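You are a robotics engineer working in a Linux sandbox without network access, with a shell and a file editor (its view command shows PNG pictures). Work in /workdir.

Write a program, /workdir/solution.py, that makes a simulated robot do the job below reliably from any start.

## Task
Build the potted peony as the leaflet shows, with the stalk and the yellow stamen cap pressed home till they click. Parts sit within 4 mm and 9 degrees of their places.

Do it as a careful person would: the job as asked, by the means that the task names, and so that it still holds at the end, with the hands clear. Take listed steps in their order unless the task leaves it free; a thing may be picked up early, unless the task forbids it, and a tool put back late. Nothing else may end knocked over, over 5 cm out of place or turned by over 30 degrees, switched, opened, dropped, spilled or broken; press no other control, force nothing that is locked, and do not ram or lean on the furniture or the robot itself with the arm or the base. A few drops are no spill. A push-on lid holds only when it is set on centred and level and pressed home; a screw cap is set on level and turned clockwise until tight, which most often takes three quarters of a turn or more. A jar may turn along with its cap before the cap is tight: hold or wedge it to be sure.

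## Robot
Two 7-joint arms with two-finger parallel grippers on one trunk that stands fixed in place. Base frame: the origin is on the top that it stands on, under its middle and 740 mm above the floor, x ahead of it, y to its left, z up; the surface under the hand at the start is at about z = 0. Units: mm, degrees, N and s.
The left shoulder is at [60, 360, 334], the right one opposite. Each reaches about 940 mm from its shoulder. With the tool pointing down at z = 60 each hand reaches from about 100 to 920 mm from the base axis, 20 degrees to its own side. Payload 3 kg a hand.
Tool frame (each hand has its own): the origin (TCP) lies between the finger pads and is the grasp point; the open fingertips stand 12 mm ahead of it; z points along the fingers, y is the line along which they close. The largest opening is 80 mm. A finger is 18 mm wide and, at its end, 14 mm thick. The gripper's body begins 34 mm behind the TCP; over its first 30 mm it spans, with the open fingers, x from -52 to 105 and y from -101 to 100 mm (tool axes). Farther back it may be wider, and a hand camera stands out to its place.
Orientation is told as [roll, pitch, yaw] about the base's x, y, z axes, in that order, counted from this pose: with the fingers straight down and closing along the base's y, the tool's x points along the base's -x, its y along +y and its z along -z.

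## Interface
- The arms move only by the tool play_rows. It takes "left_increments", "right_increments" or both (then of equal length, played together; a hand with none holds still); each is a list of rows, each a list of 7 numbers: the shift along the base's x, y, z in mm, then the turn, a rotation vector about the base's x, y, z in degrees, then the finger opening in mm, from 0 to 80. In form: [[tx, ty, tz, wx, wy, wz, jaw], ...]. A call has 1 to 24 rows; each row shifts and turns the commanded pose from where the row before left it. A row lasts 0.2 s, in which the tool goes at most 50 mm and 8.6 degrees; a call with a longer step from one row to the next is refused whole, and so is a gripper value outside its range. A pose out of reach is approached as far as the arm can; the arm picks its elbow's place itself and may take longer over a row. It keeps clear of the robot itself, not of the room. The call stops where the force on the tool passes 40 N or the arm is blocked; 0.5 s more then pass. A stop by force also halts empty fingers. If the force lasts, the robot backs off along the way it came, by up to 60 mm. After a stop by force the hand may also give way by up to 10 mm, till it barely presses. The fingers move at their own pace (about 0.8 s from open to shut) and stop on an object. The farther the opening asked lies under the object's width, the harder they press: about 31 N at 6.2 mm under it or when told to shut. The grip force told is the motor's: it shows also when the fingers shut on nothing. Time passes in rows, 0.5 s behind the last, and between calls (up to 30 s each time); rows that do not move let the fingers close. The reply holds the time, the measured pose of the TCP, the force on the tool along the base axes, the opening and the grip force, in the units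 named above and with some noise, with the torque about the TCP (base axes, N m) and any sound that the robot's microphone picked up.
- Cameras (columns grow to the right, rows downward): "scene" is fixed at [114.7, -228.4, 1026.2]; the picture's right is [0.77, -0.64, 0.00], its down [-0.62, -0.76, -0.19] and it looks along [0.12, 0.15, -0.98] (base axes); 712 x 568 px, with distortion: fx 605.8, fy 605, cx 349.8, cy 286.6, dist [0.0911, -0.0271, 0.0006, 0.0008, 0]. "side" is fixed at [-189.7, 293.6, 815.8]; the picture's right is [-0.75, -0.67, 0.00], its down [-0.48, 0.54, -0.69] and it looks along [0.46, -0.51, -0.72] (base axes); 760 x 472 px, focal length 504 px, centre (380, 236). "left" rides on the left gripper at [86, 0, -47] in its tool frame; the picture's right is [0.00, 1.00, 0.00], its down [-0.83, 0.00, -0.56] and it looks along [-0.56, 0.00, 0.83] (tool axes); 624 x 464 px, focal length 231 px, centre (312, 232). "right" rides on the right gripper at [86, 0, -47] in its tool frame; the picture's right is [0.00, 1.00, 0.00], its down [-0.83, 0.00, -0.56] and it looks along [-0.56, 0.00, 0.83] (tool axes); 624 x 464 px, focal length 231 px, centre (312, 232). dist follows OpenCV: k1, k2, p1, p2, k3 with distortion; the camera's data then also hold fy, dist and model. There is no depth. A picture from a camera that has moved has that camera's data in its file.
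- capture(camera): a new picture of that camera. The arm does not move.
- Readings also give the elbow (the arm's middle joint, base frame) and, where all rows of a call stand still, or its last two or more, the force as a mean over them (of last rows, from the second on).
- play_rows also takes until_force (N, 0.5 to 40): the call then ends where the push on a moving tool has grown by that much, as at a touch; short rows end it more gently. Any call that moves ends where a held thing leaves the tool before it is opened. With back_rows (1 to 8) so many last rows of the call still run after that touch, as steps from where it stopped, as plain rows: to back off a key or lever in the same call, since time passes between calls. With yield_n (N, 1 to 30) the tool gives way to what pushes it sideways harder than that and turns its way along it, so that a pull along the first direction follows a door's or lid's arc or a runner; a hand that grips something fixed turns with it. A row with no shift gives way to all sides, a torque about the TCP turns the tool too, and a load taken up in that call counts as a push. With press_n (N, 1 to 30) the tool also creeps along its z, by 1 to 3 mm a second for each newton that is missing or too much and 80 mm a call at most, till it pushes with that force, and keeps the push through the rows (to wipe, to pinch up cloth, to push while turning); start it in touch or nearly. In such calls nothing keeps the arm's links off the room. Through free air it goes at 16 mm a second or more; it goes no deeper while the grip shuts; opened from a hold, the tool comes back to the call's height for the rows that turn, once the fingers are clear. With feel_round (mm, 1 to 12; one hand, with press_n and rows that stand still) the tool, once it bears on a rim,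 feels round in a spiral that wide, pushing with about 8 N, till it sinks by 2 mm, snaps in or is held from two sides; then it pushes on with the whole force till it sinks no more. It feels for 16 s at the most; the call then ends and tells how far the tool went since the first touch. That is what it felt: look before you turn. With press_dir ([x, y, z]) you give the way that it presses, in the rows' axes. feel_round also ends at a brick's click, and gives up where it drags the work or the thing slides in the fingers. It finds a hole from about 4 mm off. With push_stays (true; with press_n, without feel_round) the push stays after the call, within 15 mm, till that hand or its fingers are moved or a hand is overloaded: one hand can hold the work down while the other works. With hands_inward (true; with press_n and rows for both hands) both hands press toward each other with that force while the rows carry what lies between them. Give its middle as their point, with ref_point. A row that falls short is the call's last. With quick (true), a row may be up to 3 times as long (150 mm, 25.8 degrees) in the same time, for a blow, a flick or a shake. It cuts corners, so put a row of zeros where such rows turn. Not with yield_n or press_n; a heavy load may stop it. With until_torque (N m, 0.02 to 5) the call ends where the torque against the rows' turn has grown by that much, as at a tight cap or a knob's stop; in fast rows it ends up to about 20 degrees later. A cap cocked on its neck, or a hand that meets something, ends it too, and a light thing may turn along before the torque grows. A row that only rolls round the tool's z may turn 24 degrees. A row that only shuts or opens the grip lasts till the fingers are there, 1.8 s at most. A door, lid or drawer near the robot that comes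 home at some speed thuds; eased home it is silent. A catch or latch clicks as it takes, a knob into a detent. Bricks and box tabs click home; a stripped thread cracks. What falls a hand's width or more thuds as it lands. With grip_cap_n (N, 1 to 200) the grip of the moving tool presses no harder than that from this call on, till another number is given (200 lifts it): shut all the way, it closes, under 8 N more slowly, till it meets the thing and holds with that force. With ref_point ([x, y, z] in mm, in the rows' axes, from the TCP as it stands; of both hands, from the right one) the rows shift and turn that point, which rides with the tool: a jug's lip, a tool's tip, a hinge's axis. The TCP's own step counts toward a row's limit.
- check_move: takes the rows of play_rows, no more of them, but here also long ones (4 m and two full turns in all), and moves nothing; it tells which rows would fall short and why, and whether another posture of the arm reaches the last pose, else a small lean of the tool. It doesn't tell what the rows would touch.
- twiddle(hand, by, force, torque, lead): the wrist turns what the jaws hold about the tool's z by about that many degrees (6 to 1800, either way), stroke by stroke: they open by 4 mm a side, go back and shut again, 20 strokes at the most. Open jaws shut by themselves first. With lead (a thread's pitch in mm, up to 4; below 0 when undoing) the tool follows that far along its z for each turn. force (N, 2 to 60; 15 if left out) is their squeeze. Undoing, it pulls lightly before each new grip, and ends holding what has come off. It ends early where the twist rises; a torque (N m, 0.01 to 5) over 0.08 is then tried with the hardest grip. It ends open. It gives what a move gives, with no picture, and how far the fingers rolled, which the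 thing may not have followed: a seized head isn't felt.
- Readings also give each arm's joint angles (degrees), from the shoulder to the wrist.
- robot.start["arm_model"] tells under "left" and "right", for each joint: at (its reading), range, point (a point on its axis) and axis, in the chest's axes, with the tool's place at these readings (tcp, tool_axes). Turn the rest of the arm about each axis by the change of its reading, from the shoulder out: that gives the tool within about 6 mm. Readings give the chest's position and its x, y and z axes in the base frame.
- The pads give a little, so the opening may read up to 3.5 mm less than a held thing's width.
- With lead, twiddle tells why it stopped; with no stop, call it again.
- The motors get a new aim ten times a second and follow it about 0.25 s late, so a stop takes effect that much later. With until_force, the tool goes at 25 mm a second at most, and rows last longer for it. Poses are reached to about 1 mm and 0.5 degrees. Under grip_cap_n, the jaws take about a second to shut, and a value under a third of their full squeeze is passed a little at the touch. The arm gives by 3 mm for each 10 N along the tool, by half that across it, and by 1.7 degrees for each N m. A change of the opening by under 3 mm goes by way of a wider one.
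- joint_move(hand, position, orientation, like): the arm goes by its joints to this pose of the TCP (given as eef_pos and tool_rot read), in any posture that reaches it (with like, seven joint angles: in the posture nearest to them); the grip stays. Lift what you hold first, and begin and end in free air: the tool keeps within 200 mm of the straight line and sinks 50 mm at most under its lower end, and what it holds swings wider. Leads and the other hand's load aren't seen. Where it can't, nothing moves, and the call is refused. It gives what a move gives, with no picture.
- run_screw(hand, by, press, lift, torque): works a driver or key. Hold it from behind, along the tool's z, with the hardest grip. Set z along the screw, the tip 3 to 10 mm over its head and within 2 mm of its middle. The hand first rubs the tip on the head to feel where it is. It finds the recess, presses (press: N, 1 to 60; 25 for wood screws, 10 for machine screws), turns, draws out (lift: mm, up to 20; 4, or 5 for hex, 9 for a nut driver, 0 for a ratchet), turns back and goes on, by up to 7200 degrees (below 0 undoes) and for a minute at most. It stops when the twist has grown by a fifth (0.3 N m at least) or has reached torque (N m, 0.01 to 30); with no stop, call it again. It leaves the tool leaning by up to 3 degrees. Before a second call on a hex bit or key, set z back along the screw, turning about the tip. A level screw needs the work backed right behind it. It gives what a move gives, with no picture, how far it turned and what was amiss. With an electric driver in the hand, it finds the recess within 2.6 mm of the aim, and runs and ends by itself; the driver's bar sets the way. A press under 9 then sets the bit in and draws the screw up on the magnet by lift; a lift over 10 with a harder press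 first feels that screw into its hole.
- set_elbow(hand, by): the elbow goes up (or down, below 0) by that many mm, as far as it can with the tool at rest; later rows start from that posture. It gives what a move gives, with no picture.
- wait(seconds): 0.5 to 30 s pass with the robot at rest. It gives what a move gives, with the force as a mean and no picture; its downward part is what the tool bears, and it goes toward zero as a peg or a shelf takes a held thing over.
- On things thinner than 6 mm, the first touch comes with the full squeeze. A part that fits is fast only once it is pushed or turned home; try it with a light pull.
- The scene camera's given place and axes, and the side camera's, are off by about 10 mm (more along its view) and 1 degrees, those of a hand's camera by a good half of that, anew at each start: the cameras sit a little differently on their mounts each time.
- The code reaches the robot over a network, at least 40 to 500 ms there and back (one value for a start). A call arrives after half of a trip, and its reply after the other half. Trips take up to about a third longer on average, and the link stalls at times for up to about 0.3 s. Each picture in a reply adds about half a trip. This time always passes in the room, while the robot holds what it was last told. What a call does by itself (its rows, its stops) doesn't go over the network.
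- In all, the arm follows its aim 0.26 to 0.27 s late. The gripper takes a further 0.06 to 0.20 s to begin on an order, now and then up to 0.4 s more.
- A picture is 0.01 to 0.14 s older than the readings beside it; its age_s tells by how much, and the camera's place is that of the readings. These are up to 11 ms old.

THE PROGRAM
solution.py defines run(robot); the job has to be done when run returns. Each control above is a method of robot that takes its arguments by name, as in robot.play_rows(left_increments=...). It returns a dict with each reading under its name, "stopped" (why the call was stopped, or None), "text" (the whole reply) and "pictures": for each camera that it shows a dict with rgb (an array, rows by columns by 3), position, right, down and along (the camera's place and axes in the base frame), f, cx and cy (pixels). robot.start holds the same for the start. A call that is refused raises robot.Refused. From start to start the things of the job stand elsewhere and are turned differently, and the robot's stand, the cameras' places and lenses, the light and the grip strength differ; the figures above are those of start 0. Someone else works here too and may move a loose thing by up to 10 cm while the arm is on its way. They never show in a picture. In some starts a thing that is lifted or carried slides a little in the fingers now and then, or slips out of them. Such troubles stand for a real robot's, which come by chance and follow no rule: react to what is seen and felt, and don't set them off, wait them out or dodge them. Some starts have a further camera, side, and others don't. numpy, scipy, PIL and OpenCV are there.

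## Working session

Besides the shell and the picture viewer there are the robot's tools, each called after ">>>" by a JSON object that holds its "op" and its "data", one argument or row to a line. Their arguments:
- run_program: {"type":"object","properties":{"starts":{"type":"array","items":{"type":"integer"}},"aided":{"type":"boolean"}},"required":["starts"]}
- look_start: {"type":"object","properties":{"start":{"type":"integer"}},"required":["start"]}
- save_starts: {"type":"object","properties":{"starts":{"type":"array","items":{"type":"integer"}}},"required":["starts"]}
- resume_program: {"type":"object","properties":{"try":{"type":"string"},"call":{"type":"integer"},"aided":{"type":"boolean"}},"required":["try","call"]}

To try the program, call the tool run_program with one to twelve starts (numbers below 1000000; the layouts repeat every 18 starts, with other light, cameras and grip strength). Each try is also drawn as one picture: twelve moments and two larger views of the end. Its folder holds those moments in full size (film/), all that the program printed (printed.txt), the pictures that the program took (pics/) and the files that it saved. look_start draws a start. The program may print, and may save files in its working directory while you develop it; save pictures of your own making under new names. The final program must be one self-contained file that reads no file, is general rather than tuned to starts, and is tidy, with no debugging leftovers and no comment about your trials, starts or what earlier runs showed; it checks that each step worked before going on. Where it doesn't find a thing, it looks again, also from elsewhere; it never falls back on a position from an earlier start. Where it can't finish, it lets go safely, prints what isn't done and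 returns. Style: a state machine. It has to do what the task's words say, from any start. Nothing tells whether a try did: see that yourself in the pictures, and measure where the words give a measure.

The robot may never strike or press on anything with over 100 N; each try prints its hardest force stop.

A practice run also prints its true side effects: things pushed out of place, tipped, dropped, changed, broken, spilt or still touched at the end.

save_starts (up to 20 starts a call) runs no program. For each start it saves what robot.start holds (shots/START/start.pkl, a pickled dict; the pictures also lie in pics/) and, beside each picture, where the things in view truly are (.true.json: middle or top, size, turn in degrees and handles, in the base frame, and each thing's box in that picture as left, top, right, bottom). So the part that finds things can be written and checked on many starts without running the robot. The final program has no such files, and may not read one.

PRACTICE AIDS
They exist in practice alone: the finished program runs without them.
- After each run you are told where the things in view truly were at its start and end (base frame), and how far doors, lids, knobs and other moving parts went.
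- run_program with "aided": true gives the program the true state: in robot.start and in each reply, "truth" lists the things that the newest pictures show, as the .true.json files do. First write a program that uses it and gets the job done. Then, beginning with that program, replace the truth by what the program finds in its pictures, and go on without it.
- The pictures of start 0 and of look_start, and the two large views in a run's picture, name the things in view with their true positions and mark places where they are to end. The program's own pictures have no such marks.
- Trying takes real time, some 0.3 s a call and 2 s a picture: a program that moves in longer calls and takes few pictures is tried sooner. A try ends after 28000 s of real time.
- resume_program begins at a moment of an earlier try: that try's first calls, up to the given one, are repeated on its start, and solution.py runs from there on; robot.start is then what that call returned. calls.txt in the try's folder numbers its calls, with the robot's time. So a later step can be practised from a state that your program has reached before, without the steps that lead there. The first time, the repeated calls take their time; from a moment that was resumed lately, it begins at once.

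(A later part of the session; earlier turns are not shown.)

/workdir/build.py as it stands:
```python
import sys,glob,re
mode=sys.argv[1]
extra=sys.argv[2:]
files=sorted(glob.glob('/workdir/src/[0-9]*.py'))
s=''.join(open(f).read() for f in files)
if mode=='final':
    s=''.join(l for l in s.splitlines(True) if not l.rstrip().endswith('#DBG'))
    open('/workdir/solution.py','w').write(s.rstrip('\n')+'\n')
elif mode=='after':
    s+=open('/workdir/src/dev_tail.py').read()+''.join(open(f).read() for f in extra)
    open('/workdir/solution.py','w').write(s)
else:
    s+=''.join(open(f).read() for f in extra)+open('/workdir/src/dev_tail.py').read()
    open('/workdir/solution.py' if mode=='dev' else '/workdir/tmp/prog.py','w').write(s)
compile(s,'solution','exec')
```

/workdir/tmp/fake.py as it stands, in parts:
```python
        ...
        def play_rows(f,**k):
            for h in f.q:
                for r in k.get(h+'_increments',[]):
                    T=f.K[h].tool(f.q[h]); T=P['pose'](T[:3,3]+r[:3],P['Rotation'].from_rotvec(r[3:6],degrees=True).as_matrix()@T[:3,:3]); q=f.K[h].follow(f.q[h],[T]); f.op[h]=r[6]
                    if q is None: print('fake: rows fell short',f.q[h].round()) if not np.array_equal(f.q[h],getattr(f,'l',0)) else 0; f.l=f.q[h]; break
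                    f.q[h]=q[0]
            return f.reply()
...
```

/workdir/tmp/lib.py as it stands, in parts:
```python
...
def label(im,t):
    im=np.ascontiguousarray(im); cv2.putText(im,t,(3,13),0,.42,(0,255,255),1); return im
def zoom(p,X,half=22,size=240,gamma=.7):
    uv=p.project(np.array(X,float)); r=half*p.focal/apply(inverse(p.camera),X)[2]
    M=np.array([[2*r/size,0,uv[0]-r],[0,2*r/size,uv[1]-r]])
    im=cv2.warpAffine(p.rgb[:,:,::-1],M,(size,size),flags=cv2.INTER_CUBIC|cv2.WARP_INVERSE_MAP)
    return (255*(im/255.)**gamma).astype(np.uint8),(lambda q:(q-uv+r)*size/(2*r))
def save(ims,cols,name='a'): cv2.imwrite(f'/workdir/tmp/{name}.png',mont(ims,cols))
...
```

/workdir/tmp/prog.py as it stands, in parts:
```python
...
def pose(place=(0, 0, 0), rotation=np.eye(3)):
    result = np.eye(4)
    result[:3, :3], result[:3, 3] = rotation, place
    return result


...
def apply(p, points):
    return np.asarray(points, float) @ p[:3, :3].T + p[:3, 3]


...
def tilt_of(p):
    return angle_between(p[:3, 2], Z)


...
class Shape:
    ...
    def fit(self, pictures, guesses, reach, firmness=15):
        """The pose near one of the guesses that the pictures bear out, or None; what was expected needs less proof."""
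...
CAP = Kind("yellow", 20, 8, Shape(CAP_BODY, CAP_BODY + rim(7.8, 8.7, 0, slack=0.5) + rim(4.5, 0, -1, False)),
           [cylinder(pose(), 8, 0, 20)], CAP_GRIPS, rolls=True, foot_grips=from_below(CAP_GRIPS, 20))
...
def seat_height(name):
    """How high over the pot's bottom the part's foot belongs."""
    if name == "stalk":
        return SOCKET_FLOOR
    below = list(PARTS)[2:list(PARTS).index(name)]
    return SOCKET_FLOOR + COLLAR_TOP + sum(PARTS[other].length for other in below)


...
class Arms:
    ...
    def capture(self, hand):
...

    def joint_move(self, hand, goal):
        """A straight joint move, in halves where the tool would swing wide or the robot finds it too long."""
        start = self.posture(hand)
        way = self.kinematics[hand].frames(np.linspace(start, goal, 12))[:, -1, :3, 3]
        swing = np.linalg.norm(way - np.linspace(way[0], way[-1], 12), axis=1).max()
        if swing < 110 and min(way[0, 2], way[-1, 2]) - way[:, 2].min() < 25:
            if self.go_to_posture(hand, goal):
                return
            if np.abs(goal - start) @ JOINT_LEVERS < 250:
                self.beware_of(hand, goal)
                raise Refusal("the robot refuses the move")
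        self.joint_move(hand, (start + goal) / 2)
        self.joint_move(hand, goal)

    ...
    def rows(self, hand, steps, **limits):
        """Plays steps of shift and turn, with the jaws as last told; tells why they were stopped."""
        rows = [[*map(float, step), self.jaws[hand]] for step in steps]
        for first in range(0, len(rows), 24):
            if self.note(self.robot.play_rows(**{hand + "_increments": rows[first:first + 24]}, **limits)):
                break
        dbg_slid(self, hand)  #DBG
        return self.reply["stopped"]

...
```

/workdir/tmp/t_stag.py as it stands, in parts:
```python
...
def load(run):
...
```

>>> {"op": "resume_program", "data": {
  "try": "030_start48",
  "call": 236
}}

```text
start 48: the program ran to its end; ended at 740 s after 129 calls; force stops 0; side effects: none; picture: runs/041_start48/film.png
truly, at the start (base frame, mm): weighted pot middle [265.0, -97.0, 41.0], turned -169.0 degrees; large leaf spray middle [431.0, 80.0, 18.0], turned -90.0 degrees; stem sleeve middle [182.0, 55.0, 13.0], turned -170.0 degrees; small leaf spray middle [168.0, 172.0, 10.0], turned 58.0 degrees; stem sleeve middle [418.0, -90.0, 21.0], turned -113.0 degrees; calyx middle [293.0, 136.0, 15.0], turned -31.0 degrees; large petal ring middle [377.0, -251.0, 24.0], turned -76.0 degrees; medium petal ring middle [186.0, -341.0, 16.0], turned 88.0 degrees; small petal ring middle [208.0, -233.0, 16.0], turned 113.0 degrees; flower stalk middle [482.0, -351.0, 113.0], turned -90.0 degrees; stamen cap middle [434.0, -368.0, 18.0], turned -132.0 degrees; leaflet middle [626.0, -91.0, 133.0], turned -90.0 degrees; peony board middle [365.0, -100.0, 18.0], turned -90.0 degrees; teal t-shirt middle [493.0, -572.0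, 26.0]; shirt basket middle [495.0, -580.0, 30.0], turned -90.0 degrees
truly, at the end (base frame, mm): weighted pot middle [265.0, -97.0, 41.0], turned -169.0 degrees; large leaf spray middle [254.0, -86.0, 110.0], turned 135.0 degrees; stem sleeve middle [182.0, 55.0, 13.0], turned -170.0 degrees; small leaf spray middle [277.0, -98.0, 151.0], turned -12.0 degrees; stem sleeve middle [265.0, -97.0, 129.0], turned -96.0 degrees; calyx middle [293.0, 136.0, 15.0], turned -31.0 degrees; large petal ring middle [377.0, -251.0, 24.0], turned -76.0 degrees; medium petal ring middle [186.0, -341.0, 16.0], turned 88.0 degrees; small petal ring middle [208.0, -233.0, 16.0], turned 113.0 degrees; flower stalk middle [265.0, -97.0, 149.0], turned -15.0 degrees; stamen cap middle [434.0, -368.0, 18.0], turned -132.0 degrees; peony board middle [365.0, -100.0, 18.0], turned -90.0 degrees; leaflet middle [626.0, -91.0, 133.0], turned -90.0 degrees; folded teal t-shirt middle [450.0, 315.0, 31.0], turned -89.0 degrees; folded teal t-shirt middle [460.0, 319.0, 10.0], turned -91.0 degrees
[484.5 c11]   seat [ 0.05 -0.63  0.02] 0.25 56.51
[484.5 c11] stagger ['small leaf spray'] left s2 cpu 2
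[502.9 c19]   pushed small leaf spray [0. 0. 0.] [-0.23 -0.5  -0.9 ] [0.0, -1.2, 0.0]
[522.0 c31]   seat [-0.73 -0.25  0.19] 0.59 74.82
WANT 6.364884886694313
[522.0 c31] stagger ['small leaf spray'] left s4 cpu 4
[536.7 c37]   pushed small leaf spray [0. 0. 0.] [-0.65 -1.31 -0.7 ] [0.4, 0.3, 0.7]
[553.7 c47]   seat [-0.64 -0.66 -0.13] 0.31 83.36
LEFT -2.17444852855904 1
WANT -17.17444852855904
[553.7 c47] stagger ['small leaf spray'] right s6 cpu 6
[572.5 c54]   pushed small leaf spray [0. 0. 0.] [ 0.8 -1.2 -0.5] [-0.2, -0.4, 0.8]
[592.4 c64]   seat [ 0.85 -0.78  0.13] 0.15 65.85
LEFT 0.33509452822806907 1
WANT 55.33509452822807
[592.4 c64] stagger ['small leaf spray'] left s8 cpu 8
[609.6 c70]   pushed small leaf spray [0. 0. 0.] [-0.25  0.38 -1.2 ] [0.2, -0.6, -0.6]
[628.3 c79]   seat [0.66 0.36 0.04] 0.29 100.41
[628.3 c79] stagger ['small leaf spray'] right s10 cpu 10
[644.5 c85]   pushed small leaf spray [0. 0. 0.] [ 0.26  0.21 -0.5 ] [-0.9, 0.2, -0.1]
[664.2 c95]   seat [0.57 0.65 0.05] 0.53 1.12
LEFT 0.06317027291458999 2
WANT -24.93682972708541
[664.2 c95] stagger ['small leaf spray'] right s12 cpu 12
[681.1 c101]   pushed small leaf spray [0. 0. 0.] [0.28 0.69 0.8 ] [-0.8, 0.3, 0.6]
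[702.2 c111]   seat [ 0.05 -1.06  0.11] 0.63 98.48
LEFT -2.299555968989978 1
WANT 9.700444031010008
[702.2 c111] stagger ['small leaf spray'] left s14 cpu 13
[715.1 c117]   pushed small leaf spray [0. 0. 0.] [ 0.07 -0.05  0.6 ] [0.3, -0.3, -0.3]
[739.2 c129]   seat [-0.22  0.75 -0.19] 0.21 108.03
LEFT 0.1566682089875968 1
```

```bash
cd /workdir && python3 build.py final && awk 'length>120' solution.py | wc -l; grep -c "dbg" solution.py; rm -rf tmp/src_042; cp -r src tmp/src_042; cp solution.py tmp/solution_042.py; md5sum solution.py
```

```text
0
0
bff3ec85e0186b88986b5f107b859f37  solution.py
```

>>> {"op": "run_program", "data": {
  "starts": [84,57,59,62,63,67,68,71,76,90,78,88]
}}

```text
start 84: the program ran to its end; ended at 1227 s after 740 calls; force stops 0; side effects: none; picture: runs/042_start84/film.png
truly, at the start (base frame, mm): weighted pot middle [265.0, -97.0, 41.0], turned -169.0 degrees; large leaf spray middle [431.0, 80.0, 18.0], turned -90.0 degrees; stem sleeve middle [182.0, 55.0, 13.0], turned -170.0 degrees; small leaf spray middle [168.0, 172.0, 10.0], turned 58.0 degrees; stem sleeve middle [418.0, -90.0, 21.0], turned -113.0 degrees; calyx middle [293.0, 136.0, 15.0], turned -31.0 degrees; large petal ring middle [377.0, -251.0, 24.0], turned -76.0 degrees; medium petal ring middle [186.0, -341.0, 16.0], turned 88.0 degrees; small petal ring middle [208.0, -233.0, 16.0], turned 113.0 degrees; flower stalk middle [482.0, -351.0, 113.0], turned -90.0 degrees; stamen cap middle [434.0, -368.0, 18.0], turned -132.0 degrees; leaflet middle [626.0, -91.0, 133.0], turned -90.0 degrees; peony board middle [365.0, -100.0, 18.0], turned -90.0 degrees; teal t-shirt middle [493.0, -572.0, 26.0]; shirt basket middle [495.0,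 -580.0, 30.0], turned -90.0 degrees
truly, at the end (base frame, mm): weighted pot middle [265.0, -97.0, 41.0], turned -169.0 degrees; large leaf spray middle [254.0, -87.0, 110.0], turned 137.0 degrees; stem sleeve middle [266.0, -98.0, 169.0], turned 154.0 degrees; small leaf spray middle [254.0, -102.0, 150.0], turned -161.0 degrees; stem sleeve middle [266.0, -97.0, 128.0], turned -114.0 degrees; calyx middle [263.0, -97.0, 189.0], turned -156.0 degrees; large petal ring middle [264.0, -97.0, 212.0], turned -149.0 degrees; medium petal ring middle [266.0, -97.0, 228.0], turned 115.0 degrees; small petal ring middle [419.0, -469.0, 19.0], turned 62.0 degrees; flower stalk middle [265.0, -97.0, 149.0], turned -15.0 degrees; stamen cap middle [434.0, -368.0, 18.0], turned -132.0 degrees; folded teal t-shirt middle [450.0, 315.0, 31.0], turned -89.0 degrees; folded teal t-shirt middle [460.0, 319.0, 10.0], turned -91.0 degrees; teal t-shirt middle [493.0, -572.0, 26.0]; shirt basket middle [495.0, -580.0, 30.0], turned -90.0 degrees
small petal ring: it is not where it was seen
small petal ring: it is not where it was seen
small petal ring: it is not where it was seen
small petal ring: it has moved
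small petal ring: it has moved
small petal ring: the right arm was stopped on its way: stopped (right hand): the held thing left the tool; the commanded pose is now the measured one
small petal ring: the right hand was stopped as it drew back
small petal ring: the right arm was stopped on its way: stopped (right hand): the held thing left the tool; the commanded pose is now the measured one
small petal ring: no free way for the arm
small petal ring: no free way for the arm
small petal ring: no free way for the arm
small petal ring: no free way for the arm
small petal ring: no free way for the arm
small petal ring: no free way for the arm
small petal ring: no free way for the arm
small petal ring: no free way for the arm
small petal ring: no free way for the arm
Not done: small petal ring, stamen cap

start 57: the program ran to its end; ended at 1084 s after 624 calls; force stops 0; side effects: none; picture: runs/042_start57/film.png
truly, at the start (base frame, mm): weighted pot middle [311.0, 105.0, 41.0], turned -172.0 degrees; large leaf spray middle [453.0, 312.0, 18.0], turned -173.0 degrees; stem sleeve middle [482.0, 166.0, 21.0], turned -20.0 degrees; small leaf spray middle [145.0, 196.0, 10.0], turned -132.0 degrees; stem sleeve middle [272.0, 194.0, 21.0], turned -108.0 degrees; calyx middle [323.0, 303.0, 15.0], turned -20.0 degrees; large petal ring middle [435.0, -40.0, 24.0], turned -90.0 degrees; medium petal ring middle [373.0, -171.0, 24.0], turned 55.0 degrees; small petal ring middle [251.0, -130.0, 22.0], turned -30.0 degrees; flower stalk middle [482.0, -151.0, 113.0], turned -90.0 degrees; stamen cap middle [555.0, -171.0, 10.0], turned 139.0 degrees; leaflet middle [625.0, 100.0, 133.0], turned -90.0 degrees; folded teal t-shirt middle [450.0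, 515.0, 31.0], turned -89.0 degrees; folded teal t-shirt middle [460.0, 519.0, 10.0], turned -91.0 degrees; teal t-shirt middle [493.0, -372.0, 26.0]; peony board middle [365.0, 100.0, 18.0], turned -90.0 degrees
truly, at the end (base frame, mm): weighted pot middle [311.0, 105.0, 41.0], turned -172.0 degrees; large leaf spray middle [318.0, 118.0, 110.0], turned 60.0 degrees; stem sleeve middle [311.0, 104.0, 128.0], turned -111.0 degrees; small leaf spray middle [323.0, 105.0, 150.0], turned -1.0 degrees; stem sleeve middle [311.0, 105.0, 169.0], turned 85.0 degrees; calyx middle [308.0, 105.0, 189.0], turned -178.0 degrees; large petal ring middle [311.0, 104.0, 212.0], turned -60.0 degrees; medium petal ring middle [310.0, 105.0, 228.0], turned -37.0 degrees; small petal ring middle [311.0, 105.0, 241.0], turned 30.0 degrees; flower stalk middle [311.0, 105.0, 149.0], turned -30.0 degrees; stamen cap middle [311.0, 105.0, 255.0], turned -52.0 degrees; teal t-shirt middle [493.0, -372.0, 26.0]; shirt basket middle [495.0, -380.0, 30.0], turned -90.0 degrees; folded teal t-shirt middle [450.0, 515.0, 31.0], turned -89.0 degrees; folded teal t-shirt middle [460.0, 519.0, 10.0], turned -91.0 degrees
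large petal ring: the hand has no room to thread it
The peony is built.

start 59: the program ran to its end; ended at 1069 s after 625 calls; force stops 0; side effects: none; picture: runs/042_start59/film.png
truly, at the start (base frame, mm): weighted pot middle [446.0, -9.0, 41.0], turned -90.0 degrees; large leaf spray middle [431.0, 180.0, 18.0], turned -90.0 degrees; stem sleeve middle [298.0, -20.0, 21.0], turned -178.0 degrees; small leaf spray middle [211.0, 237.0, 18.0], turned 140.0 degrees; stem sleeve middle [344.0, 54.0, 21.0], turned -139.0 degrees; calyx middle [288.0, 38.0, 15.0], turned 103.0 degrees; large petal ring middle [435.0, -140.0, 24.0], turned -90.0 degrees; medium petal ring middle [287.0, -193.0, 24.0], turned -26.0 degrees; small petal ring middle [225.0, -63.0, 22.0], turned 124.0 degrees; flower stalk middle [482.0, -251.0, 113.0], turned -90.0 degrees; stamen cap middle [139.0, -42.0, 10.0], turned -72.0 degrees; leaflet middle [628.0, 10.0, 133.0], turned -90.0 degrees; teal t-shirt middle [493.0, -472.0, 26.0]; shirt basket middle [495.0, -480.0, 30.0], turned -90.0 degrees; folded teal t-shirt middle [450.0, 415.0, 31.0], turned -89.0 degrees; folded teal t-shirt middle [460.0, 420.0, 10.0], turned -91.0 degrees
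truly, at the end (base frame, mm): weighted pot middle [446.0, -9.0, 41.0], turned -90.0 degrees; large leaf spray middle [455.0, -20.0, 110.0], turned -51.0 degrees; stem sleeve middle [446.0, -9.0, 169.0], turned 123.0 degrees; small leaf spray middle [443.0, -19.0, 150.0], turned -111.0 degrees; stem sleeve middle [446.0, -8.0, 128.0], turned 166.0 degrees; calyx middle [444.0, -8.0, 189.0], turned 178.0 degrees; large petal ring middle [446.0, -9.0, 212.0], turned -89.0 degrees; medium petal ring middle [446.0, -9.0, 228.0], turned -59.0 degrees; small petal ring middle [446.0, -9.0, 241.0], turned 93.0 degrees; flower stalk middle [446.0, -9.0, 149.0], turned -45.0 degrees; stamen cap middle [446.0, -9.0, 255.0], turned 103.0 degrees; folded teal t-shirt middle [450.0, 415.0, 31.0], turned -89.0 degrees; teal t-shirt middle [493.0, -472.0, 26.0]; folded teal t-shirt middle [460.0, 420.0, 10.0], turned -91.0 degrees; shirt basket middle [495.0, -480.0, 30.0], turned -90.0 degrees
The peony is built.

start 62: the program ran to its end; ended at 1029 s after 612 calls; force stops 0; side effects: none; picture: runs/042_start62/film.png
truly, at the start (base frame, mm): weighted pot middle [377.0, -30.0, 41.0], turned -70.0 degrees; large leaf spray middle [431.0, 130.0, 18.0], turned -90.0 degrees; stem sleeve middle [178.0, 190.0, 13.0], turned 72.0 degrees; small leaf spray middle [139.0, 96.0, 10.0], turned 97.0 degrees; stem sleeve middle [471.0, 228.0, 21.0], turned -107.0 degrees; calyx middle [291.0, 80.0, 15.0], turned -94.0 degrees; large petal ring middle [435.0, -190.0, 24.0], turned -90.0 degrees; medium petal ring middle [300.0, -226.0, 24.0], turned -54.0 degrees; small petal ring middle [184.0, -23.0, 14.0], turned -86.0 degrees; flower stalk middle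 [482.0, -301.0, 113.0], turned -90.0 degrees; stamen cap middle [287.0, -339.0, 10.0], turned -135.0 degrees; leaflet middle [632.0, -38.0, 133.0], turned -90.0 degrees; folded teal t-shirt middle [450.0, 365.0, 31.0], turned -89.0 degrees; folded teal t-shirt middle [460.0, 370.0, 10.0], turned -91.0 degrees; teal t-shirt middle [493.0, -522.0, 26.0]; shirt basket middle [495.0, -530.0, 30.0], turned -90.0 degrees
truly, at the end (base frame, mm): weighted pot middle [377.0, -30.0, 41.0], turned -70.0 degrees; large leaf spray middle [379.0, -44.0, 110.0], turned -87.0 degrees; stem sleeve middle [377.0, -29.0, 169.0], turned 102.0 degrees; small leaf spray middle [388.0, -34.0, 150.0], turned -27.0 degrees; stem sleeve middle [377.0, -30.0, 128.0], turned 38.0 degrees; calyx middle [375.0, -31.0, 189.0], turned -159.0 degrees; large petal ring middle [378.0, -30.0, 212.0], turned -47.0 degrees; medium petal ring middle [377.0, -30.0, 228.0], turned 137.0 degrees; small petal ring middle [377.0, -29.0, 241.0], turned -125.0 degrees; flower stalk middle [377.0, -30.0, 149.0], turned -60.0 degrees; stamen cap middle [377.0, -30.0, 255.0], turned -15.0 degrees; folded teal t-shirt middle [450.0, 365.0, 31.0], turned -89.0 degrees; folded teal t-shirt middle [460.0, 370.0, 10.0], turned -91.0 degrees; teal t-shirt middle [493.0, -522.0, 26.0]; shirt basket middle [495.0, -530.0, 30.0], turned -90.0 degrees
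upper sleeve: the left hand fell short
The peony is built.

start 63: the program ran to its end; ended at 1122 s after 732 calls; force stops 0; side effects: none; picture: runs/042_start63/film.png
truly, at the start (base frame, mm): weighted pot middle [345.0, 0.0, 41.0], turned -90.0 degrees; large leaf spray middle [431.0, 180.0, 18.0], turned -90.0 degrees; stem sleeve middle [245.0, 79.0, 21.0], turned -89.0 degrees; small leaf spray middle [260.0, 256.0, 18.0], turned 158.0 degrees; stem sleeve middle [429.0, -21.0, 21.0], turned -60.0 degrees; calyx middle [250.0, -29.0, 15.0], turned 36.0 degrees; large petal ring middle [435.0, -140.0, 24.0], turned -90.0 degrees; medium petal ring middle [219.0, -327.0, 16.0], turned 35.0 degrees; small petal ring middle [161.0, -10.0, 14.0], turned 164.0 degrees; flower stalk middle [482.0, -251.0, 113.0], turned -90.0 degrees; stamen cap middle [207.0, -136.0, 8.0], turned 93.0 degrees; leaflet middle [625.0, 0.0, 133.0], turned -90.0 degrees; teal t-shirt middle [493.0, -472.0, 26.0]; shirt basket middle [495.0, -480.0, 30.0], turned -90.0 degrees; folded teal t-shirt middle [450.0, 415.0, 31.0], turned -89.0 degrees; peony board middle [365.0, 0.0, 18.0], turned -90.0 degrees
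truly, at the end (base frame, mm): weighted pot middle [345.0, 0.0, 41.0], turned -90.0 degrees; large leaf spray middle [346.0, -15.0, 110.0], turned -89.0 degrees; stem sleeve middle [345.0, 0.0, 169.0], turned 90.0 degrees; small leaf spray middle [335.0, -7.0, 151.0], turned -148.0 degrees; stem sleeve middle [346.0, 0.0, 128.0], turned 95.0 degrees; calyx middle [343.0, 2.0, 189.0], turned 125.0 degrees; large petal ring middle [345.0, -1.0, 212.0], turned -38.0 degrees; medium petal ring middle [345.0, 0.0, 228.0], turned -144.0 degrees; small petal ring middle [346.0, -1.0, 241.0], turned 113.0 degrees; flower stalk middle [345.0, 0.0, 149.0], turned -45.0 degrees; stamen cap middle [345.0, 0.0, 257.0], turned 163.0 degrees; folded teal t-shirt middle [450.0, 415.0, 31.0], turned -89.0 degrees; teal t-shirt middle [493.0, -472.0, 26.0]; folded teal t-shirt middle [460.0, 420.0, 10.0], turned -91.0 degrees; shirt basket middle [495.0, -480.0, 30.0], turned -90.0 degrees
The peony is built.

start 67: the program ran to its end; ended at 1121 s after 671 calls; force stops 0; side effects: none; picture: runs/042_start67/film.png
truly, at the start (base frame, mm): weighted pot middle [433.0, -122.0, 41.0], turned -172.0 degrees; large leaf spray middle [431.0, 80.0, 18.0], turned -90.0 degrees; stem sleeve middle [100.0, 61.0, 13.0], turned -174.0 degrees; small leaf spray middle [296.0, 77.0, 18.0], turned 71.0 degrees; stem sleeve middle [545.0, -398.0, 13.0], turned -12.0 degrees; calyx middle [155.0, -151.0, 7.0], turned -18.0 degrees; large petal ring middle [151.0, -31.0, 16.0], turned 170.0 degrees; medium petal ring middle [379.0, -263.0, 24.0], turned -79.0 degrees; small petal ring middle [402.0, -360.0, 22.0], turned -84.0 degrees; flower stalk middle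 [482.0, -351.0, 113.0], turned -90.0 degrees; stamen cap middle [265.0, -242.0, 18.0], turned -121.0 degrees; leaflet middle [625.0, -100.0, 133.0], turned -90.0 degrees; peony board middle [365.0, -100.0, 18.0], turned -90.0 degrees; teal t-shirt middle [493.0, -572.0, 26.0]; shirt basket middle [495.0, -580.0, 30.0], turned -90.0 degrees
truly, at the end (base frame, mm): weighted pot middle [433.0, -122.0, 41.0], turned -172.0 degrees; large leaf spray middle [435.0, -138.0, 110.0], turned -86.0 degrees; stem sleeve middle [433.0, -121.0, 169.0], turned -129.0 degrees; small leaf spray middle [432.0, -110.0, 151.0], turned 93.0 degrees; stem sleeve middle [433.0, -122.0, 128.0], turned -18.0 degrees; calyx middle [433.0, -119.0, 189.0], turned 110.0 degrees; large petal ring middle [433.0, -122.0, 212.0], turned -58.0 degrees; medium petal ring middle [434.0, -121.0, 228.0], turned -135.0 degrees; small petal ring middle [432.0, -121.0, 241.0], turned -31.0 degrees; flower stalk middle [433.0, -122.0, 149.0], turned -76.0 degrees; stamen cap middle [433.0, -122.0, 255.0], turned -150.0 degrees; folded teal t-shirt middle [450.0, 315.0, 31.0], turned -89.0 degrees; folded teal t-shirt middle [460.0, 320.0, 10.0], turned -91.0 degrees; teal t-shirt middle [493.0, -572.0, 26.0]; shirt basket middle [495.0, -580.0, 30.0], turned -90.0 degrees
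small leaf spray: no free way for the arm
small leaf spray: no free way for the arm
small leaf spray: no free way for the arm
large petal ring: the hand has no room to thread it
The peony is built.

start 68: the program ran to its end; ended at 1110 s after 662 calls; force stops 0; side effects: none; picture: runs/042_start68/film.png
truly, at the start (base frame, mm): weighted pot middle [294.0, 33.0, 41.0], turned -94.0 degrees; large leaf spray middle [431.0, 130.0, 18.0], turned -90.0 degrees; stem sleeve middle [257.0, 166.0, 21.0], turned 30.0 degrees; small leaf spray middle [139.0, 110.0, 10.0], turned -171.0 degrees; stem sleeve middle [383.0, 218.0, 21.0], turned -156.0 degrees; calyx middle [483.0, -37.0, 15.0], turned 158.0 degrees; large petal ring middle [435.0, -190.0, 24.0], turned -90.0 degrees; medium petal ring middle [276.0, -396.0, 16.0], turned -10.0 degrees; small petal ring middle [242.0, -214.0, 22.0], turned 39.0 degrees; flower stalk middle [482.0, -301.0, 113.0], turned -90.0 degrees; stamen cap middle [295.0, -64.0, 18.0], turned -55.0 degrees; leaflet middle [625.0, -50.0, 133.0], turned -90.0 degrees; folded teal t-shirt middle [450.0, 365.0, 31.0], turned -89.0 degrees; folded teal t-shirt middle [460.0, 370.0, 10.0], turned -91.0 degrees; peony board middle [365.0, -50.0, 18.0], turned -90.0 degrees
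truly, at the end (base frame, mm): weighted pot middle [294.0, 33.0, 41.0], turned -94.0 degrees; large leaf spray middle [297.0, 18.0, 110.0], turned -85.0 degrees; stem sleeve middle [295.0, 33.0, 169.0], turned 69.0 degrees; small leaf spray middle [293.0, 45.0, 150.0], turned 94.0 degrees; stem sleeve middle [294.0, 33.0, 128.0], turned -112.0 degrees; calyx middle [292.0, 32.0, 189.0], turned -150.0 degrees; large petal ring middle [294.0, 33.0, 212.0], turned 120.0 degrees; medium petal ring middle [294.0, 34.0, 228.0], turned -113.0 degrees; small petal ring middle [294.0, 33.0, 241.0], turned 99.0 degrees; flower stalk middle [294.0, 33.0, 149.0], turned -15.0 degrees; stamen cap middle [294.0, 33.0, 255.0], turned 35.0 degrees; folded teal t-shirt middle [450.0, 365.0, 31.0], turned -89.0 degrees; folded teal t-shirt middle [460.0, 370.0, 10.0], turned -91.0 degrees; teal t-shirt middle [493.0, -522.0, 26.0]; shirt basket middle [495.0, -530.0, 30.0], turned -90.0 degrees
The peony is built.

start 71: the program ran to its end; ended at 1404 s after 743 calls; force stops 0; side effects: none; picture: runs/042_start71/film.png
truly, at the start (base frame, mm): weighted pot middle [345.0, 0.0, 41.0], turned -90.0 degrees; large leaf spray middle [431.0, 180.0, 18.0], turned -90.0 degrees; stem sleeve middle [261.0, 289.0, 13.0], turned 170.0 degrees; small leaf spray middle [462.0, 43.0, 18.0], turned -19.0 degrees; stem sleeve middle [386.0, -241.0, 21.0], turned 6.0 degrees; calyx middle [248.0, 78.0, 15.0], turned -113.0 degrees; large petal ring middle [435.0, -140.0, 24.0], turned -90.0 degrees; medium petal ring middle [298.0, -185.0, 24.0], turned -170.0 degrees; small petal ring middle [155.0, 8.0, 14.0], turned -29.0 degrees; flower stalk middle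 [482.0, -251.0, 113.0], turned -90.0 degrees; stamen cap middle [440.0, -233.0, 18.0], turned -87.0 degrees; leaflet middle [625.0, 0.0, 133.0], turned -90.0 degrees; teal t-shirt middle [493.0, -472.0, 26.0]; shirt basket middle [495.0, -480.0, 30.0], turned -90.0 degrees; folded teal t-shirt middle [450.0, 415.0, 31.0], turned -89.0 degrees; peony board middle [365.0, 0.0, 18.0], turned -90.0 degrees
truly, at the end (base frame, mm): weighted pot middle [307.0, -10.0, 41.0], turned -91.0 degrees; large leaf spray middle [309.0, -24.0, 110.0], turned -88.0 degrees; stem sleeve middle [307.0, -9.0, 169.0], turned -18.0 degrees; small leaf spray middle [318.0, -15.0, 150.0], turned -30.0 degrees; stem sleeve middle [307.0, -9.0, 128.0], turned 52.0 degrees; calyx middle [305.0, -11.0, 189.0], turned -137.0 degrees; large petal ring middle [307.0, -10.0, 212.0], turned -15.0 degrees; medium petal ring middle [307.0, -11.0, 228.0], turned 141.0 degrees; small petal ring middle [306.0, -10.0, 241.0], turned -61.0 degrees; flower stalk middle [307.0, -10.0, 149.0], turned -46.0 degrees; stamen cap middle [307.0, -10.0, 255.0], turned -121.0 degrees; folded teal t-shirt middle [450.0, 415.0, 31.0], turned -89.0 degrees; teal t-shirt middle [493.0, -472.0, 26.0]; folded teal t-shirt middle [460.0, 420.0, 10.0], turned -91.0 degrees; shirt basket middle [495.0, -480.0, 30.0], turned -90.0 degrees
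lower sleeve: it did not go on
calyx: it has moved
calyx: it is not where it was seen
calyx: the left arm was stopped on its way: stopped (left hand): the held thing left the tool; the commanded pose is now the measured one
The peony is built.

start 76: the program ran to its end; ended at 1249 s after 674 calls; force stops 0; side effects: none; picture: runs/042_start76/film.png
truly, at the start (base frame, mm): weighted pot middle [314.0, 43.0, 41.0], turned -54.0 degrees; large leaf spray middle [381.0, 230.0, 18.0], turned -90.0 degrees; stem sleeve middle [109.0, -12.0, 13.0], turned -145.0 degrees; small leaf spray middle [60.0, 201.0, 10.0], turned -119.0 degrees; stem sleeve middle [261.0, 196.0, 21.0], turned -99.0 degrees; calyx middle [188.0, 138.0, 15.0], turned -24.0 degrees; large petal ring middle [345.0, -155.0, 24.0], turned -174.0 degrees; medium petal ring middle [207.0, -163.0, 24.0], turned -35.0 degrees; small petal ring middle [176.0, 21.0, 22.0], turned 127.0 degrees; flower stalk middle [432.0, -201.0, 113.0], turned -90.0 degrees; stamen cap middle [346.0, -73.0, 18.0], turned -45.0 degrees; leaflet middle [575.0, 50.0, 133.0], turned -90.0 degrees; teal t-shirt middle [443.0, -422.0, 26.0]; shirt basket middle [445.0, -430.0, 30.0], turned -90.0 degrees; peony board middle [315.0, 50.0, 18.0], turned -90.0 degrees; folded teal t-shirt middle [400.0, 465.0, 31.0], turned -89.0 degrees
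truly, at the end (base frame, mm): weighted pot middle [314.0, 43.0, 41.0], turned -54.0 degrees; large leaf spray middle [315.0, 28.0, 110.0], turned -89.0 degrees; stem sleeve middle [314.0, 43.0, 169.0], turned 144.0 degrees; small leaf spray middle [314.0, 55.0, 150.0], turned 91.0 degrees; stem sleeve middle [314.0, 42.0, 128.0], turned -83.0 degrees; calyx middle [313.0, 41.0, 189.0], turned -115.0 degrees; large petal ring middle [314.0, 43.0, 212.0], turned 80.0 degrees; medium petal ring middle [315.0, 43.0, 228.0], turned -121.0 degrees; small petal ring middle [315.0, 43.0, 241.0], turned -169.0 degrees; flower stalk middle [314.0, 43.0, 149.0], turned -59.0 degrees; stamen cap middle [314.0, 43.0, 255.0], turned -31.0 degrees; teal t-shirt middle [443.0, -422.0, 26.0]; folded teal t-shirt middle [400.0, 465.0, 31.0], turned -89.0 degrees; shirt basket middle [445.0, -430.0, 30.0], turned -90.0 degrees; folded teal t-shirt middle [410.0, 469.0, 10.0], turned -91.0 degrees
small leaf spray: neither hand can get at it
large petal ring: the fingers did not get round it: stopped in row 5 (right hand): the force on the tool changed by as much as was asked; the commanded pose now lies on the row's line, as far along as the tool got
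small petal ring: it is not where it was seen
The peony is built.

start 90: the program ran to its end; ended at 1223 s after 763 calls; force stops 0; side effects: none; picture: runs/042_start90/film.png
truly, at the start (base frame, mm): weighted pot middle [264.0, -161.0, 41.0], turned 142.0 degrees; large leaf spray middle [381.0, 130.0, 18.0], turned -90.0 degrees; stem sleeve middle [365.0, -173.0, 21.0], turned -142.0 degrees; small leaf spray middle [242.0, 156.0, 18.0], turned -91.0 degrees; stem sleeve middle [157.0, 55.0, 6.0], turned -86.0 degrees; calyx middle [252.0, 51.0, 15.0], turned 56.0 degrees; large petal ring middle [296.0, -317.0, 24.0], turned -4.0 degrees; medium petal ring middle [112.0, -34.0, 16.0], turned 174.0 degrees; small petal ring middle [81.0, -156.0, 14.0], turned 63.0 degrees; flower stalk middle [429.0, -299.0, 113.0], turned -90.0 degrees; stamen cap middle [159.0, 138.0, 8.0], turned -90.0 degrees; leaflet middle [575.0, -50.0, 133.0], turned -90.0 degrees; teal t-shirt middle [443.0, -522.0, 26.0]; shirt basket middle [445.0, -530.0, 30.0], turned -90.0 degrees; peony board middle [315.0, -50.0, 18.0], turned -90.0 degrees
truly, at the end (base frame, mm): weighted pot middle [265.0, -161.0, 41.0], turned 141.0 degrees; large leaf spray middle [278.0, -153.0, 110.0], turned 30.0 degrees; stem sleeve middle [264.0, -161.0, 128.0], turned -38.0 degrees; small leaf spray middle [264.0, -149.0, 150.0], turned 90.0 degrees; stem sleeve middle [265.0, -160.0, 169.0], turned -131.0 degrees; calyx middle [266.0, -158.0, 189.0], turned 61.0 degrees; large petal ring middle [265.0, -161.0, 212.0], turned -17.0 degrees; medium petal ring middle [266.0, -161.0, 228.0], turned 95.0 degrees; small petal ring middle [265.0, -161.0, 241.0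], turned 74.0 degrees; flower stalk middle [265.0, -161.0, 149.0], turned -60.0 degrees; stamen cap middle [265.0, -161.0, 255.0], turned 106.0 degrees; folded teal t-shirt middle [400.0, 365.0, 31.0], turned -89.0 degrees; folded teal t-shirt middle [410.0, 370.0, 10.0], turned -91.0 degrees; teal t-shirt middle [443.0, -522.0, 26.0]; shirt basket middle [445.0, -530.0, 30.0], turned -90.0 degrees; leaflet middle [592.0, 445.0, 843.0], turned -90.0 degrees
large petal ring: no free way for the arm
medium petal ring: it does not sit in its place
The peony is built.

start 78: the program ran to its end; ended at 1027 s after 640 calls; force stops 0; side effects: none; picture: runs/042_start78/film.png
truly, at the start (base frame, mm): weighted pot middle [448.0, 93.0, 41.0], turned -151.0 degrees; large leaf spray middle [430.0, 280.0, 18.0], turned -90.0 degrees; stem sleeve middle [443.0, 184.0, 21.0], turned 179.0 degrees; small leaf spray middle [290.0, 337.0, 18.0], turned 6.0 degrees; stem sleeve middle [168.0, 74.0, 13.0], turned -18.0 degrees; calyx middle [172.0, 242.0, 7.0], turned -93.0 degrees; large petal ring middle [435.0, -40.0, 24.0], turned -90.0 degrees; medium petal ring middle [170.0, -210.0, 16.0], turned -171.0 degrees; small petal ring middle [248.0, 84.0, 22.0], turned 179.0 degrees; flower stalk middle [482.0, -151.0, 113.0], turned -90.0 degrees; stamen cap middle [601.0, -142.0, 10.0], turned -62.0 degrees; folded teal t-shirt middle [450.0, 515.0, 31.0], turned -89.0 degrees; leaflet middle [625.0, 100.0, 133.0], turned -90.0 degrees; folded teal t-shirt middle [460.0, 520.0, 10.0], turned -91.0 degrees; teal t-shirt middle [493.0, -372.0, 26.0]; shirt basket middle [495.0, -380.0, 30.0], turned -90.0 degrees
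truly, at the end (base frame, mm): weighted pot middle [448.0, 93.0, 41.0], turned -151.0 degrees; large leaf spray middle [435.0, 100.0, 110.0], turned 152.0 degrees; stem sleeve middle [448.0, 93.0, 128.0], turned -124.0 degrees; small leaf spray middle [446.0, 105.0, 150.0], turned 93.0 degrees; stem sleeve middle [448.0, 93.0, 169.0], turned -95.0 degrees; calyx middle [450.0, 95.0, 189.0], turned 34.0 degrees; large petal ring middle [448.0, 93.0, 212.0], turned 13.0 degrees; medium petal ring middle [447.0, 92.0, 228.0], turned 72.0 degrees; small petal ring middle [448.0, 93.0, 241.0], turned -149.0 degrees; stamen cap middle [448.0, 93.0, 255.0], turned 101.0 degrees; teal t-shirt middle [493.0, -372.0, 26.0]; shirt basket middle [495.0, -380.0, 30.0], turned -90.0 degrees; folded teal t-shirt middle [450.0, 515.0, 31.0], turned -89.0 degrees; folded teal t-shirt middle [460.0, 520.0, 10.0], turned -91.0 degrees
medium petal ring: the hand has no room to thread it
The peony is built.

start 88: the program ran to its end; ended at 1124 s after 649 calls; force stops 0; side effects: none; picture: runs/042_start88/film.png
truly, at the start (base frame, mm): weighted pot middle [377.0, -3.0, 41.0], turned -106.0 degrees; large leaf spray middle [381.0, 180.0, 18.0], turned -90.0 degrees; stem sleeve middle [83.0, 214.0, 13.0], turned 157.0 degrees; small leaf spray middle [249.0, 188.0, 18.0], turned 85.0 degrees; stem sleeve middle [292.0, 71.0, 21.0], turned 121.0 degrees; calyx middle [87.0, 48.0, 7.0], turned -1.0 degrees; large petal ring middle [397.0, -128.0, 24.0], turned -179.0 degrees; medium petal ring middle [246.0, -134.0, 24.0], turned -146.0 degrees; small petal ring middle [193.0, 3.0, 22.0], turned -63.0 degrees; flower stalk middle [432.0, -251.0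, 113.0], turned -90.0 degrees; stamen cap middle [412.0, -218.0, 18.0], turned 171.0 degrees; leaflet middle [575.0, 0.0, 133.0], turned -90.0 degrees; folded teal t-shirt middle [400.0, 415.0, 31.0], turned -89.0 degrees; teal t-shirt middle [443.0, -472.0, 26.0]; folded teal t-shirt middle [410.0, 420.0, 10.0], turned -91.0 degrees; shirt basket middle [445.0, -480.0, 30.0], turned -90.0 degrees
truly, at the end (base frame, mm): weighted pot middle [377.0, -3.0, 41.0], turned -106.0 degrees; large leaf spray middle [381.0, -18.0, 110.0], turned -75.0 degrees; small leaf spray middle [374.0, 9.0, 150.0], turned 105.0 degrees; stem sleeve middle [378.0, -3.0, 128.0], turned 43.0 degrees; calyx middle [379.0, -2.0, 189.0], turned 17.0 degrees; large petal ring middle [377.0, -3.0, 212.0], turned -132.0 degrees; medium petal ring middle [377.0, -3.0, 228.0], turned 127.0 degrees; small petal ring middle [377.0, -2.0, 241.0], turned -63.0 degrees; flower stalk middle [377.0, -3.0, 149.0], turned -30.0 degrees; stamen cap middle [377.0, -3.0, 255.0], turned 128.0 degrees; folded teal t-shirt middle [400.0, 415.0, 31.0], turned -89.0 degrees; teal t-shirt middle [443.0, -472.0, 26.0]; folded teal t-shirt middle [410.0, 420.0, 10.0], turned -91.0 degrees; shirt basket middle [445.0, -480.0, 30.0], turned -90.0 degrees
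upper sleeve: no free way for the arm
The peony is built.
```

```bash
cd /workdir && tail -75 runs/042_start63/calls.txt | sed 's/play_rows/P/; s/joint_move/J/; s/capture/C/; s/ s / /' | tr '\n' ';'; echo; cat > tmp/t_cap.py <<'E'
__name__='x'
exec(open('/workdir/tmp/t_stag.py').read())
ims=[]
for s,pot in (63,(345,0,8)),(59,(446,-9,8)):
    P=load('/workdir/runs/042_start%d'%s)[-6:]
    seat=pose(pot)@pose(seat_height('stamen cap')*Z)
    for p in P[2:]: ims.append(label(zoom(p,apply(seat,10*Z),22,300)[0],'%d %d'%(s,p.n)))
    for pair in P[2:4],P[4:]:
        f=CAP.shape.fit(pair,[seat],(4,4,8)); print(s,[p.n for p in pair],None if f is None else (f[:3,3]-seat[:3,3],tilt_of(f)))
save(ims,4)
E
OMP_NUM_THREADS=1 python3 tmp/t_cap.py; grep -h -A14 "thread \['stamen cap" runs/023_start47/printed.txt | cut -c1-150; grep -h "pressed" runs/02[138]*/printed.txt | awk 'NR%2==0' | cut -d']' -f2 | tr '\n' ' '
```

```text
652 1004.5 P;653 1004.5 C;654 1006.2 J;655 1007.0 P;656 1007.0 C;657 1009.1 P;658 1012.1 P;659 1012.8 P;660 1013.6 P;661 1015.7 P;662 1016.6 P;663 1018.0 P;664 1018.8 P;665 1020.4 P;666 1022.8 J;667 1024.3 P;668 1025.5 J;669 1026.2 P;670 1026.3 C;671 1027.5 J;672 1029.9 J;673 1030.6 P;674 1030.7 C;675 1033.8 J;676 1035.8 J;677 1037.4 P;678 1039.6 J;679 1041.8 P;680 1042.5 P;681 1045.3 P;682 1047.3 P;683 1049.0 P;684 1051.3 J;685 1052.9 P;686 1055.6 J;687 1056.3 P;688 1056.4 C;689 1060.6 J;690 1061.4 P;691 1061.5 C;692 1064.2 J;693 1065.7 P;694 1068.1 J;695 1070.3 P;696 1071.1 P;697 1071.8 P;698 1074.8 P;699 1076.6 P;700 1078.2 P;701 1080.5 J;702 1082.0 P;703 1084.7 J;704 1085.5 P;705 1085.5 C;706 1089.7 J;707 1090.5 P;708 1090.6 C;709 1093.3 J;710 1094.9 P;711 1097.4 J;712 1099.6 P;713 1100.4 P;714 1101.2 P;715 1104.1 P;716 1105.9 P;717 1107.4 P;718 1109.5 J;719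 1110.9 P;720 1113.6 J;721 1114.4 P;722 1114.4 C;723 1118.6 J;724 1119.4 P;725 1119.4 C;726 1122.0 J;
63 [767, 770] (array([1.06, 0.71, 2.97]), np.float64(2.2109737959937474))
63 [785, 788] (array([1.16, 0.56, 2.99]), np.float64(2.4070360927208845))
59 [655, 659] (array([0.62, 1.41, 2.67]), np.float64(2.112428907797145))
59 [673, 678] (array([0.61, 1.04, 1.49]), np.float64(1.577825634448803))
[1137.4 c572] thread ['stamen cap'] right s115 cpu 268
stamen cap: the hand has no room to thread it
[1137.4 c572] recover ['stamen cap'] right s116 cpu 269
[1137.4 c572] deliver ['stamen cap'] right s117 cpu 269
[1137.4 c572] carry ['stamen cap'] right s118 cpu 269
[1144.4 c573] move_aside ['stamen cap'] right s119 cpu 269
[1149.3 c575] refused right [ 13.  -9.  27. 143.  57.  21. -95.] [  -0.    3.   29.  149.  104.  -20. -145.]
[1161.4 c582]   drift right [  45.   19.   -3.  149.  134.   -2. -145.] None [-35.  -8.  37.   5.  -9.  -9.   8.]
[1161.4 c582] find ['stamen cap'] right s120 cpu 271
[1171.8 c588]   fit [94, 95] [0.96 0.97] [77. 78.] [104. 104. 104. 104.] [ 345.3 -200.3    8. ] z[-0.005  0.004  1.   ]
[1171.8 c588]   bore 1.04
[1171.8 c588] pick ['stamen cap'] right s121 cpu 277
[1180.8 c591]   still at [0.84] [95] [0. 0. 0.]
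[1189.5 c597]   shut 14.60 15 [-0.17 -1.08 -1.2 ] 0.00
[1192.3 c599] deliver ['stamen cap'] right s122 cpu 278
--
[1208.6 c609] thread ['stamen cap'] right s125 cpu 283
[1220.0 c614]   threaded 5 4.61 [-0.5, -1.2, -0.5] 14.10
[1220.0 c614] release ['stamen cap'] right s126 cpu 283
[1223.9 c617] check ['stamen cap'] right s127 cpu 283
[1237.1 c626]   fit [99, 100] [0.71 0.72] [80. 80.] [67.] [328.9  -6.1 246.3] z[-0.008  0.003  1.   ]
[1237.1 c626]   seat [0.08 0.06 1.38] 0.50 0.01
[1237.1 c626] press_home ['stamen cap'] right s128 cpu 284
[1255.7 c634] heard snap
[1255.7 c634]   pressed [ 1.24  0.96 10.21] [0.9, 0.5, 0.9]
[1257.7 c635]   pressed [ 0.94  0.16 10.21] [0.1, 1.0, 20.3]
[1259.5 c636] check ['stamen cap'] right s129 cpu 285
[1274.0 c644]   fit [101, 102] [0.71 0.74] [79. 80.] [62.] [329.4  -6.3 245.8] z[-0.022  0.022  1.   ]
[1274.0 c644]   seat [ 0.51 -0.16  0.9 ] 1.78 -0.13
[1274.0 c644] next_part ['stamen cap'] right s130 cpu 286
[1274.0 c644] finish [] right s131 cpu 286
   pressed [ 0.38 -1.05 10.49    pressed [ 0.81 -0.08 10.28    pressed [ 0.57 -0.8  10.55    pressed [-0.56  0.56 10.74    pressed [ 0.08 -0.27  9.91    pressed [0.25 1.04 9.77    pressed [ 1.11  1.27 10.3     pressed [ 0.08  0.22 10.16    pressed [ 1.09  0.72 10.12    pressed [ 0.72  0.53 10.18    pressed [ 1.22 -0.48  9.28    pressed [ 0.14 -1.84 10.16    pressed [ 0.94  0.16 10.21    pressed [1.53 0.69 9.59    pressed [0.8  0.87 9.53    pressed [1.19 0.61 9.98    pressed [ 0.5   0.57 10.49    pressed [ 0.33  1.18 10.41    pressed [ 0.    1.12 10.16    pressed [ 0.55  0.96 10.02 
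```

View /workdir/tmp/a.png

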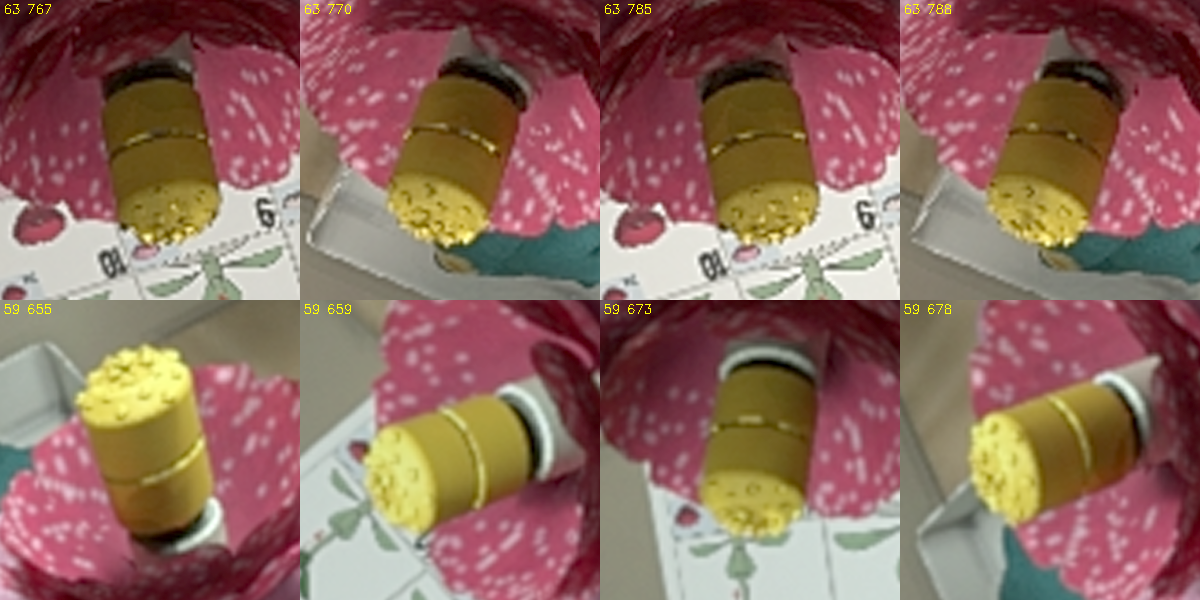

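```bash
cd /workdir && grep -l "heard.*pop" runs/*/printed.txt; for f in runs/*/printed.txt; do n=$(grep -c "^.*press_home \['stamen" $f); [ $n -gt 1 ] && echo -n "$f:$n "; done; echo; cat > solution.py <<'E'
def run(robot):
    def show(r):
        print(r.get("heard"), [(r[h + "_eef_pos"], r[h + "_force"], r[h + "_opening"]) for h in ("left", "right") if abs(r[h + "_eef_pos"][1]) < 100], (r["stopped"] or "")[:20])
    r = robot.start; show(r)
    h = "left" if abs(r["left_eef_pos"][1]) < 100 else "right"
    def truth():
        print([(t["name"], t["centre"], t["foot_top_z"]) for t in robot.capture(camera=h)["truth"] if t["name"] in ("stamen cap", "small petal ring", "flower stalk")])
    truth()
    for f in 10, 10, 10:
        show(robot.play_rows(**{h + "_increments": [[0, 0, -1, 0, 0, 0, 0]] * 8}, until_force=f))
        truth()
    show(robot.play_rows(**{h + "_increments": [[0, 0, 5, 0, 0, 0, 0]] * 8}))
    truth()
E
```

```text
runs/012_start7/printed.txt
runs/018_start33/printed.txt
```

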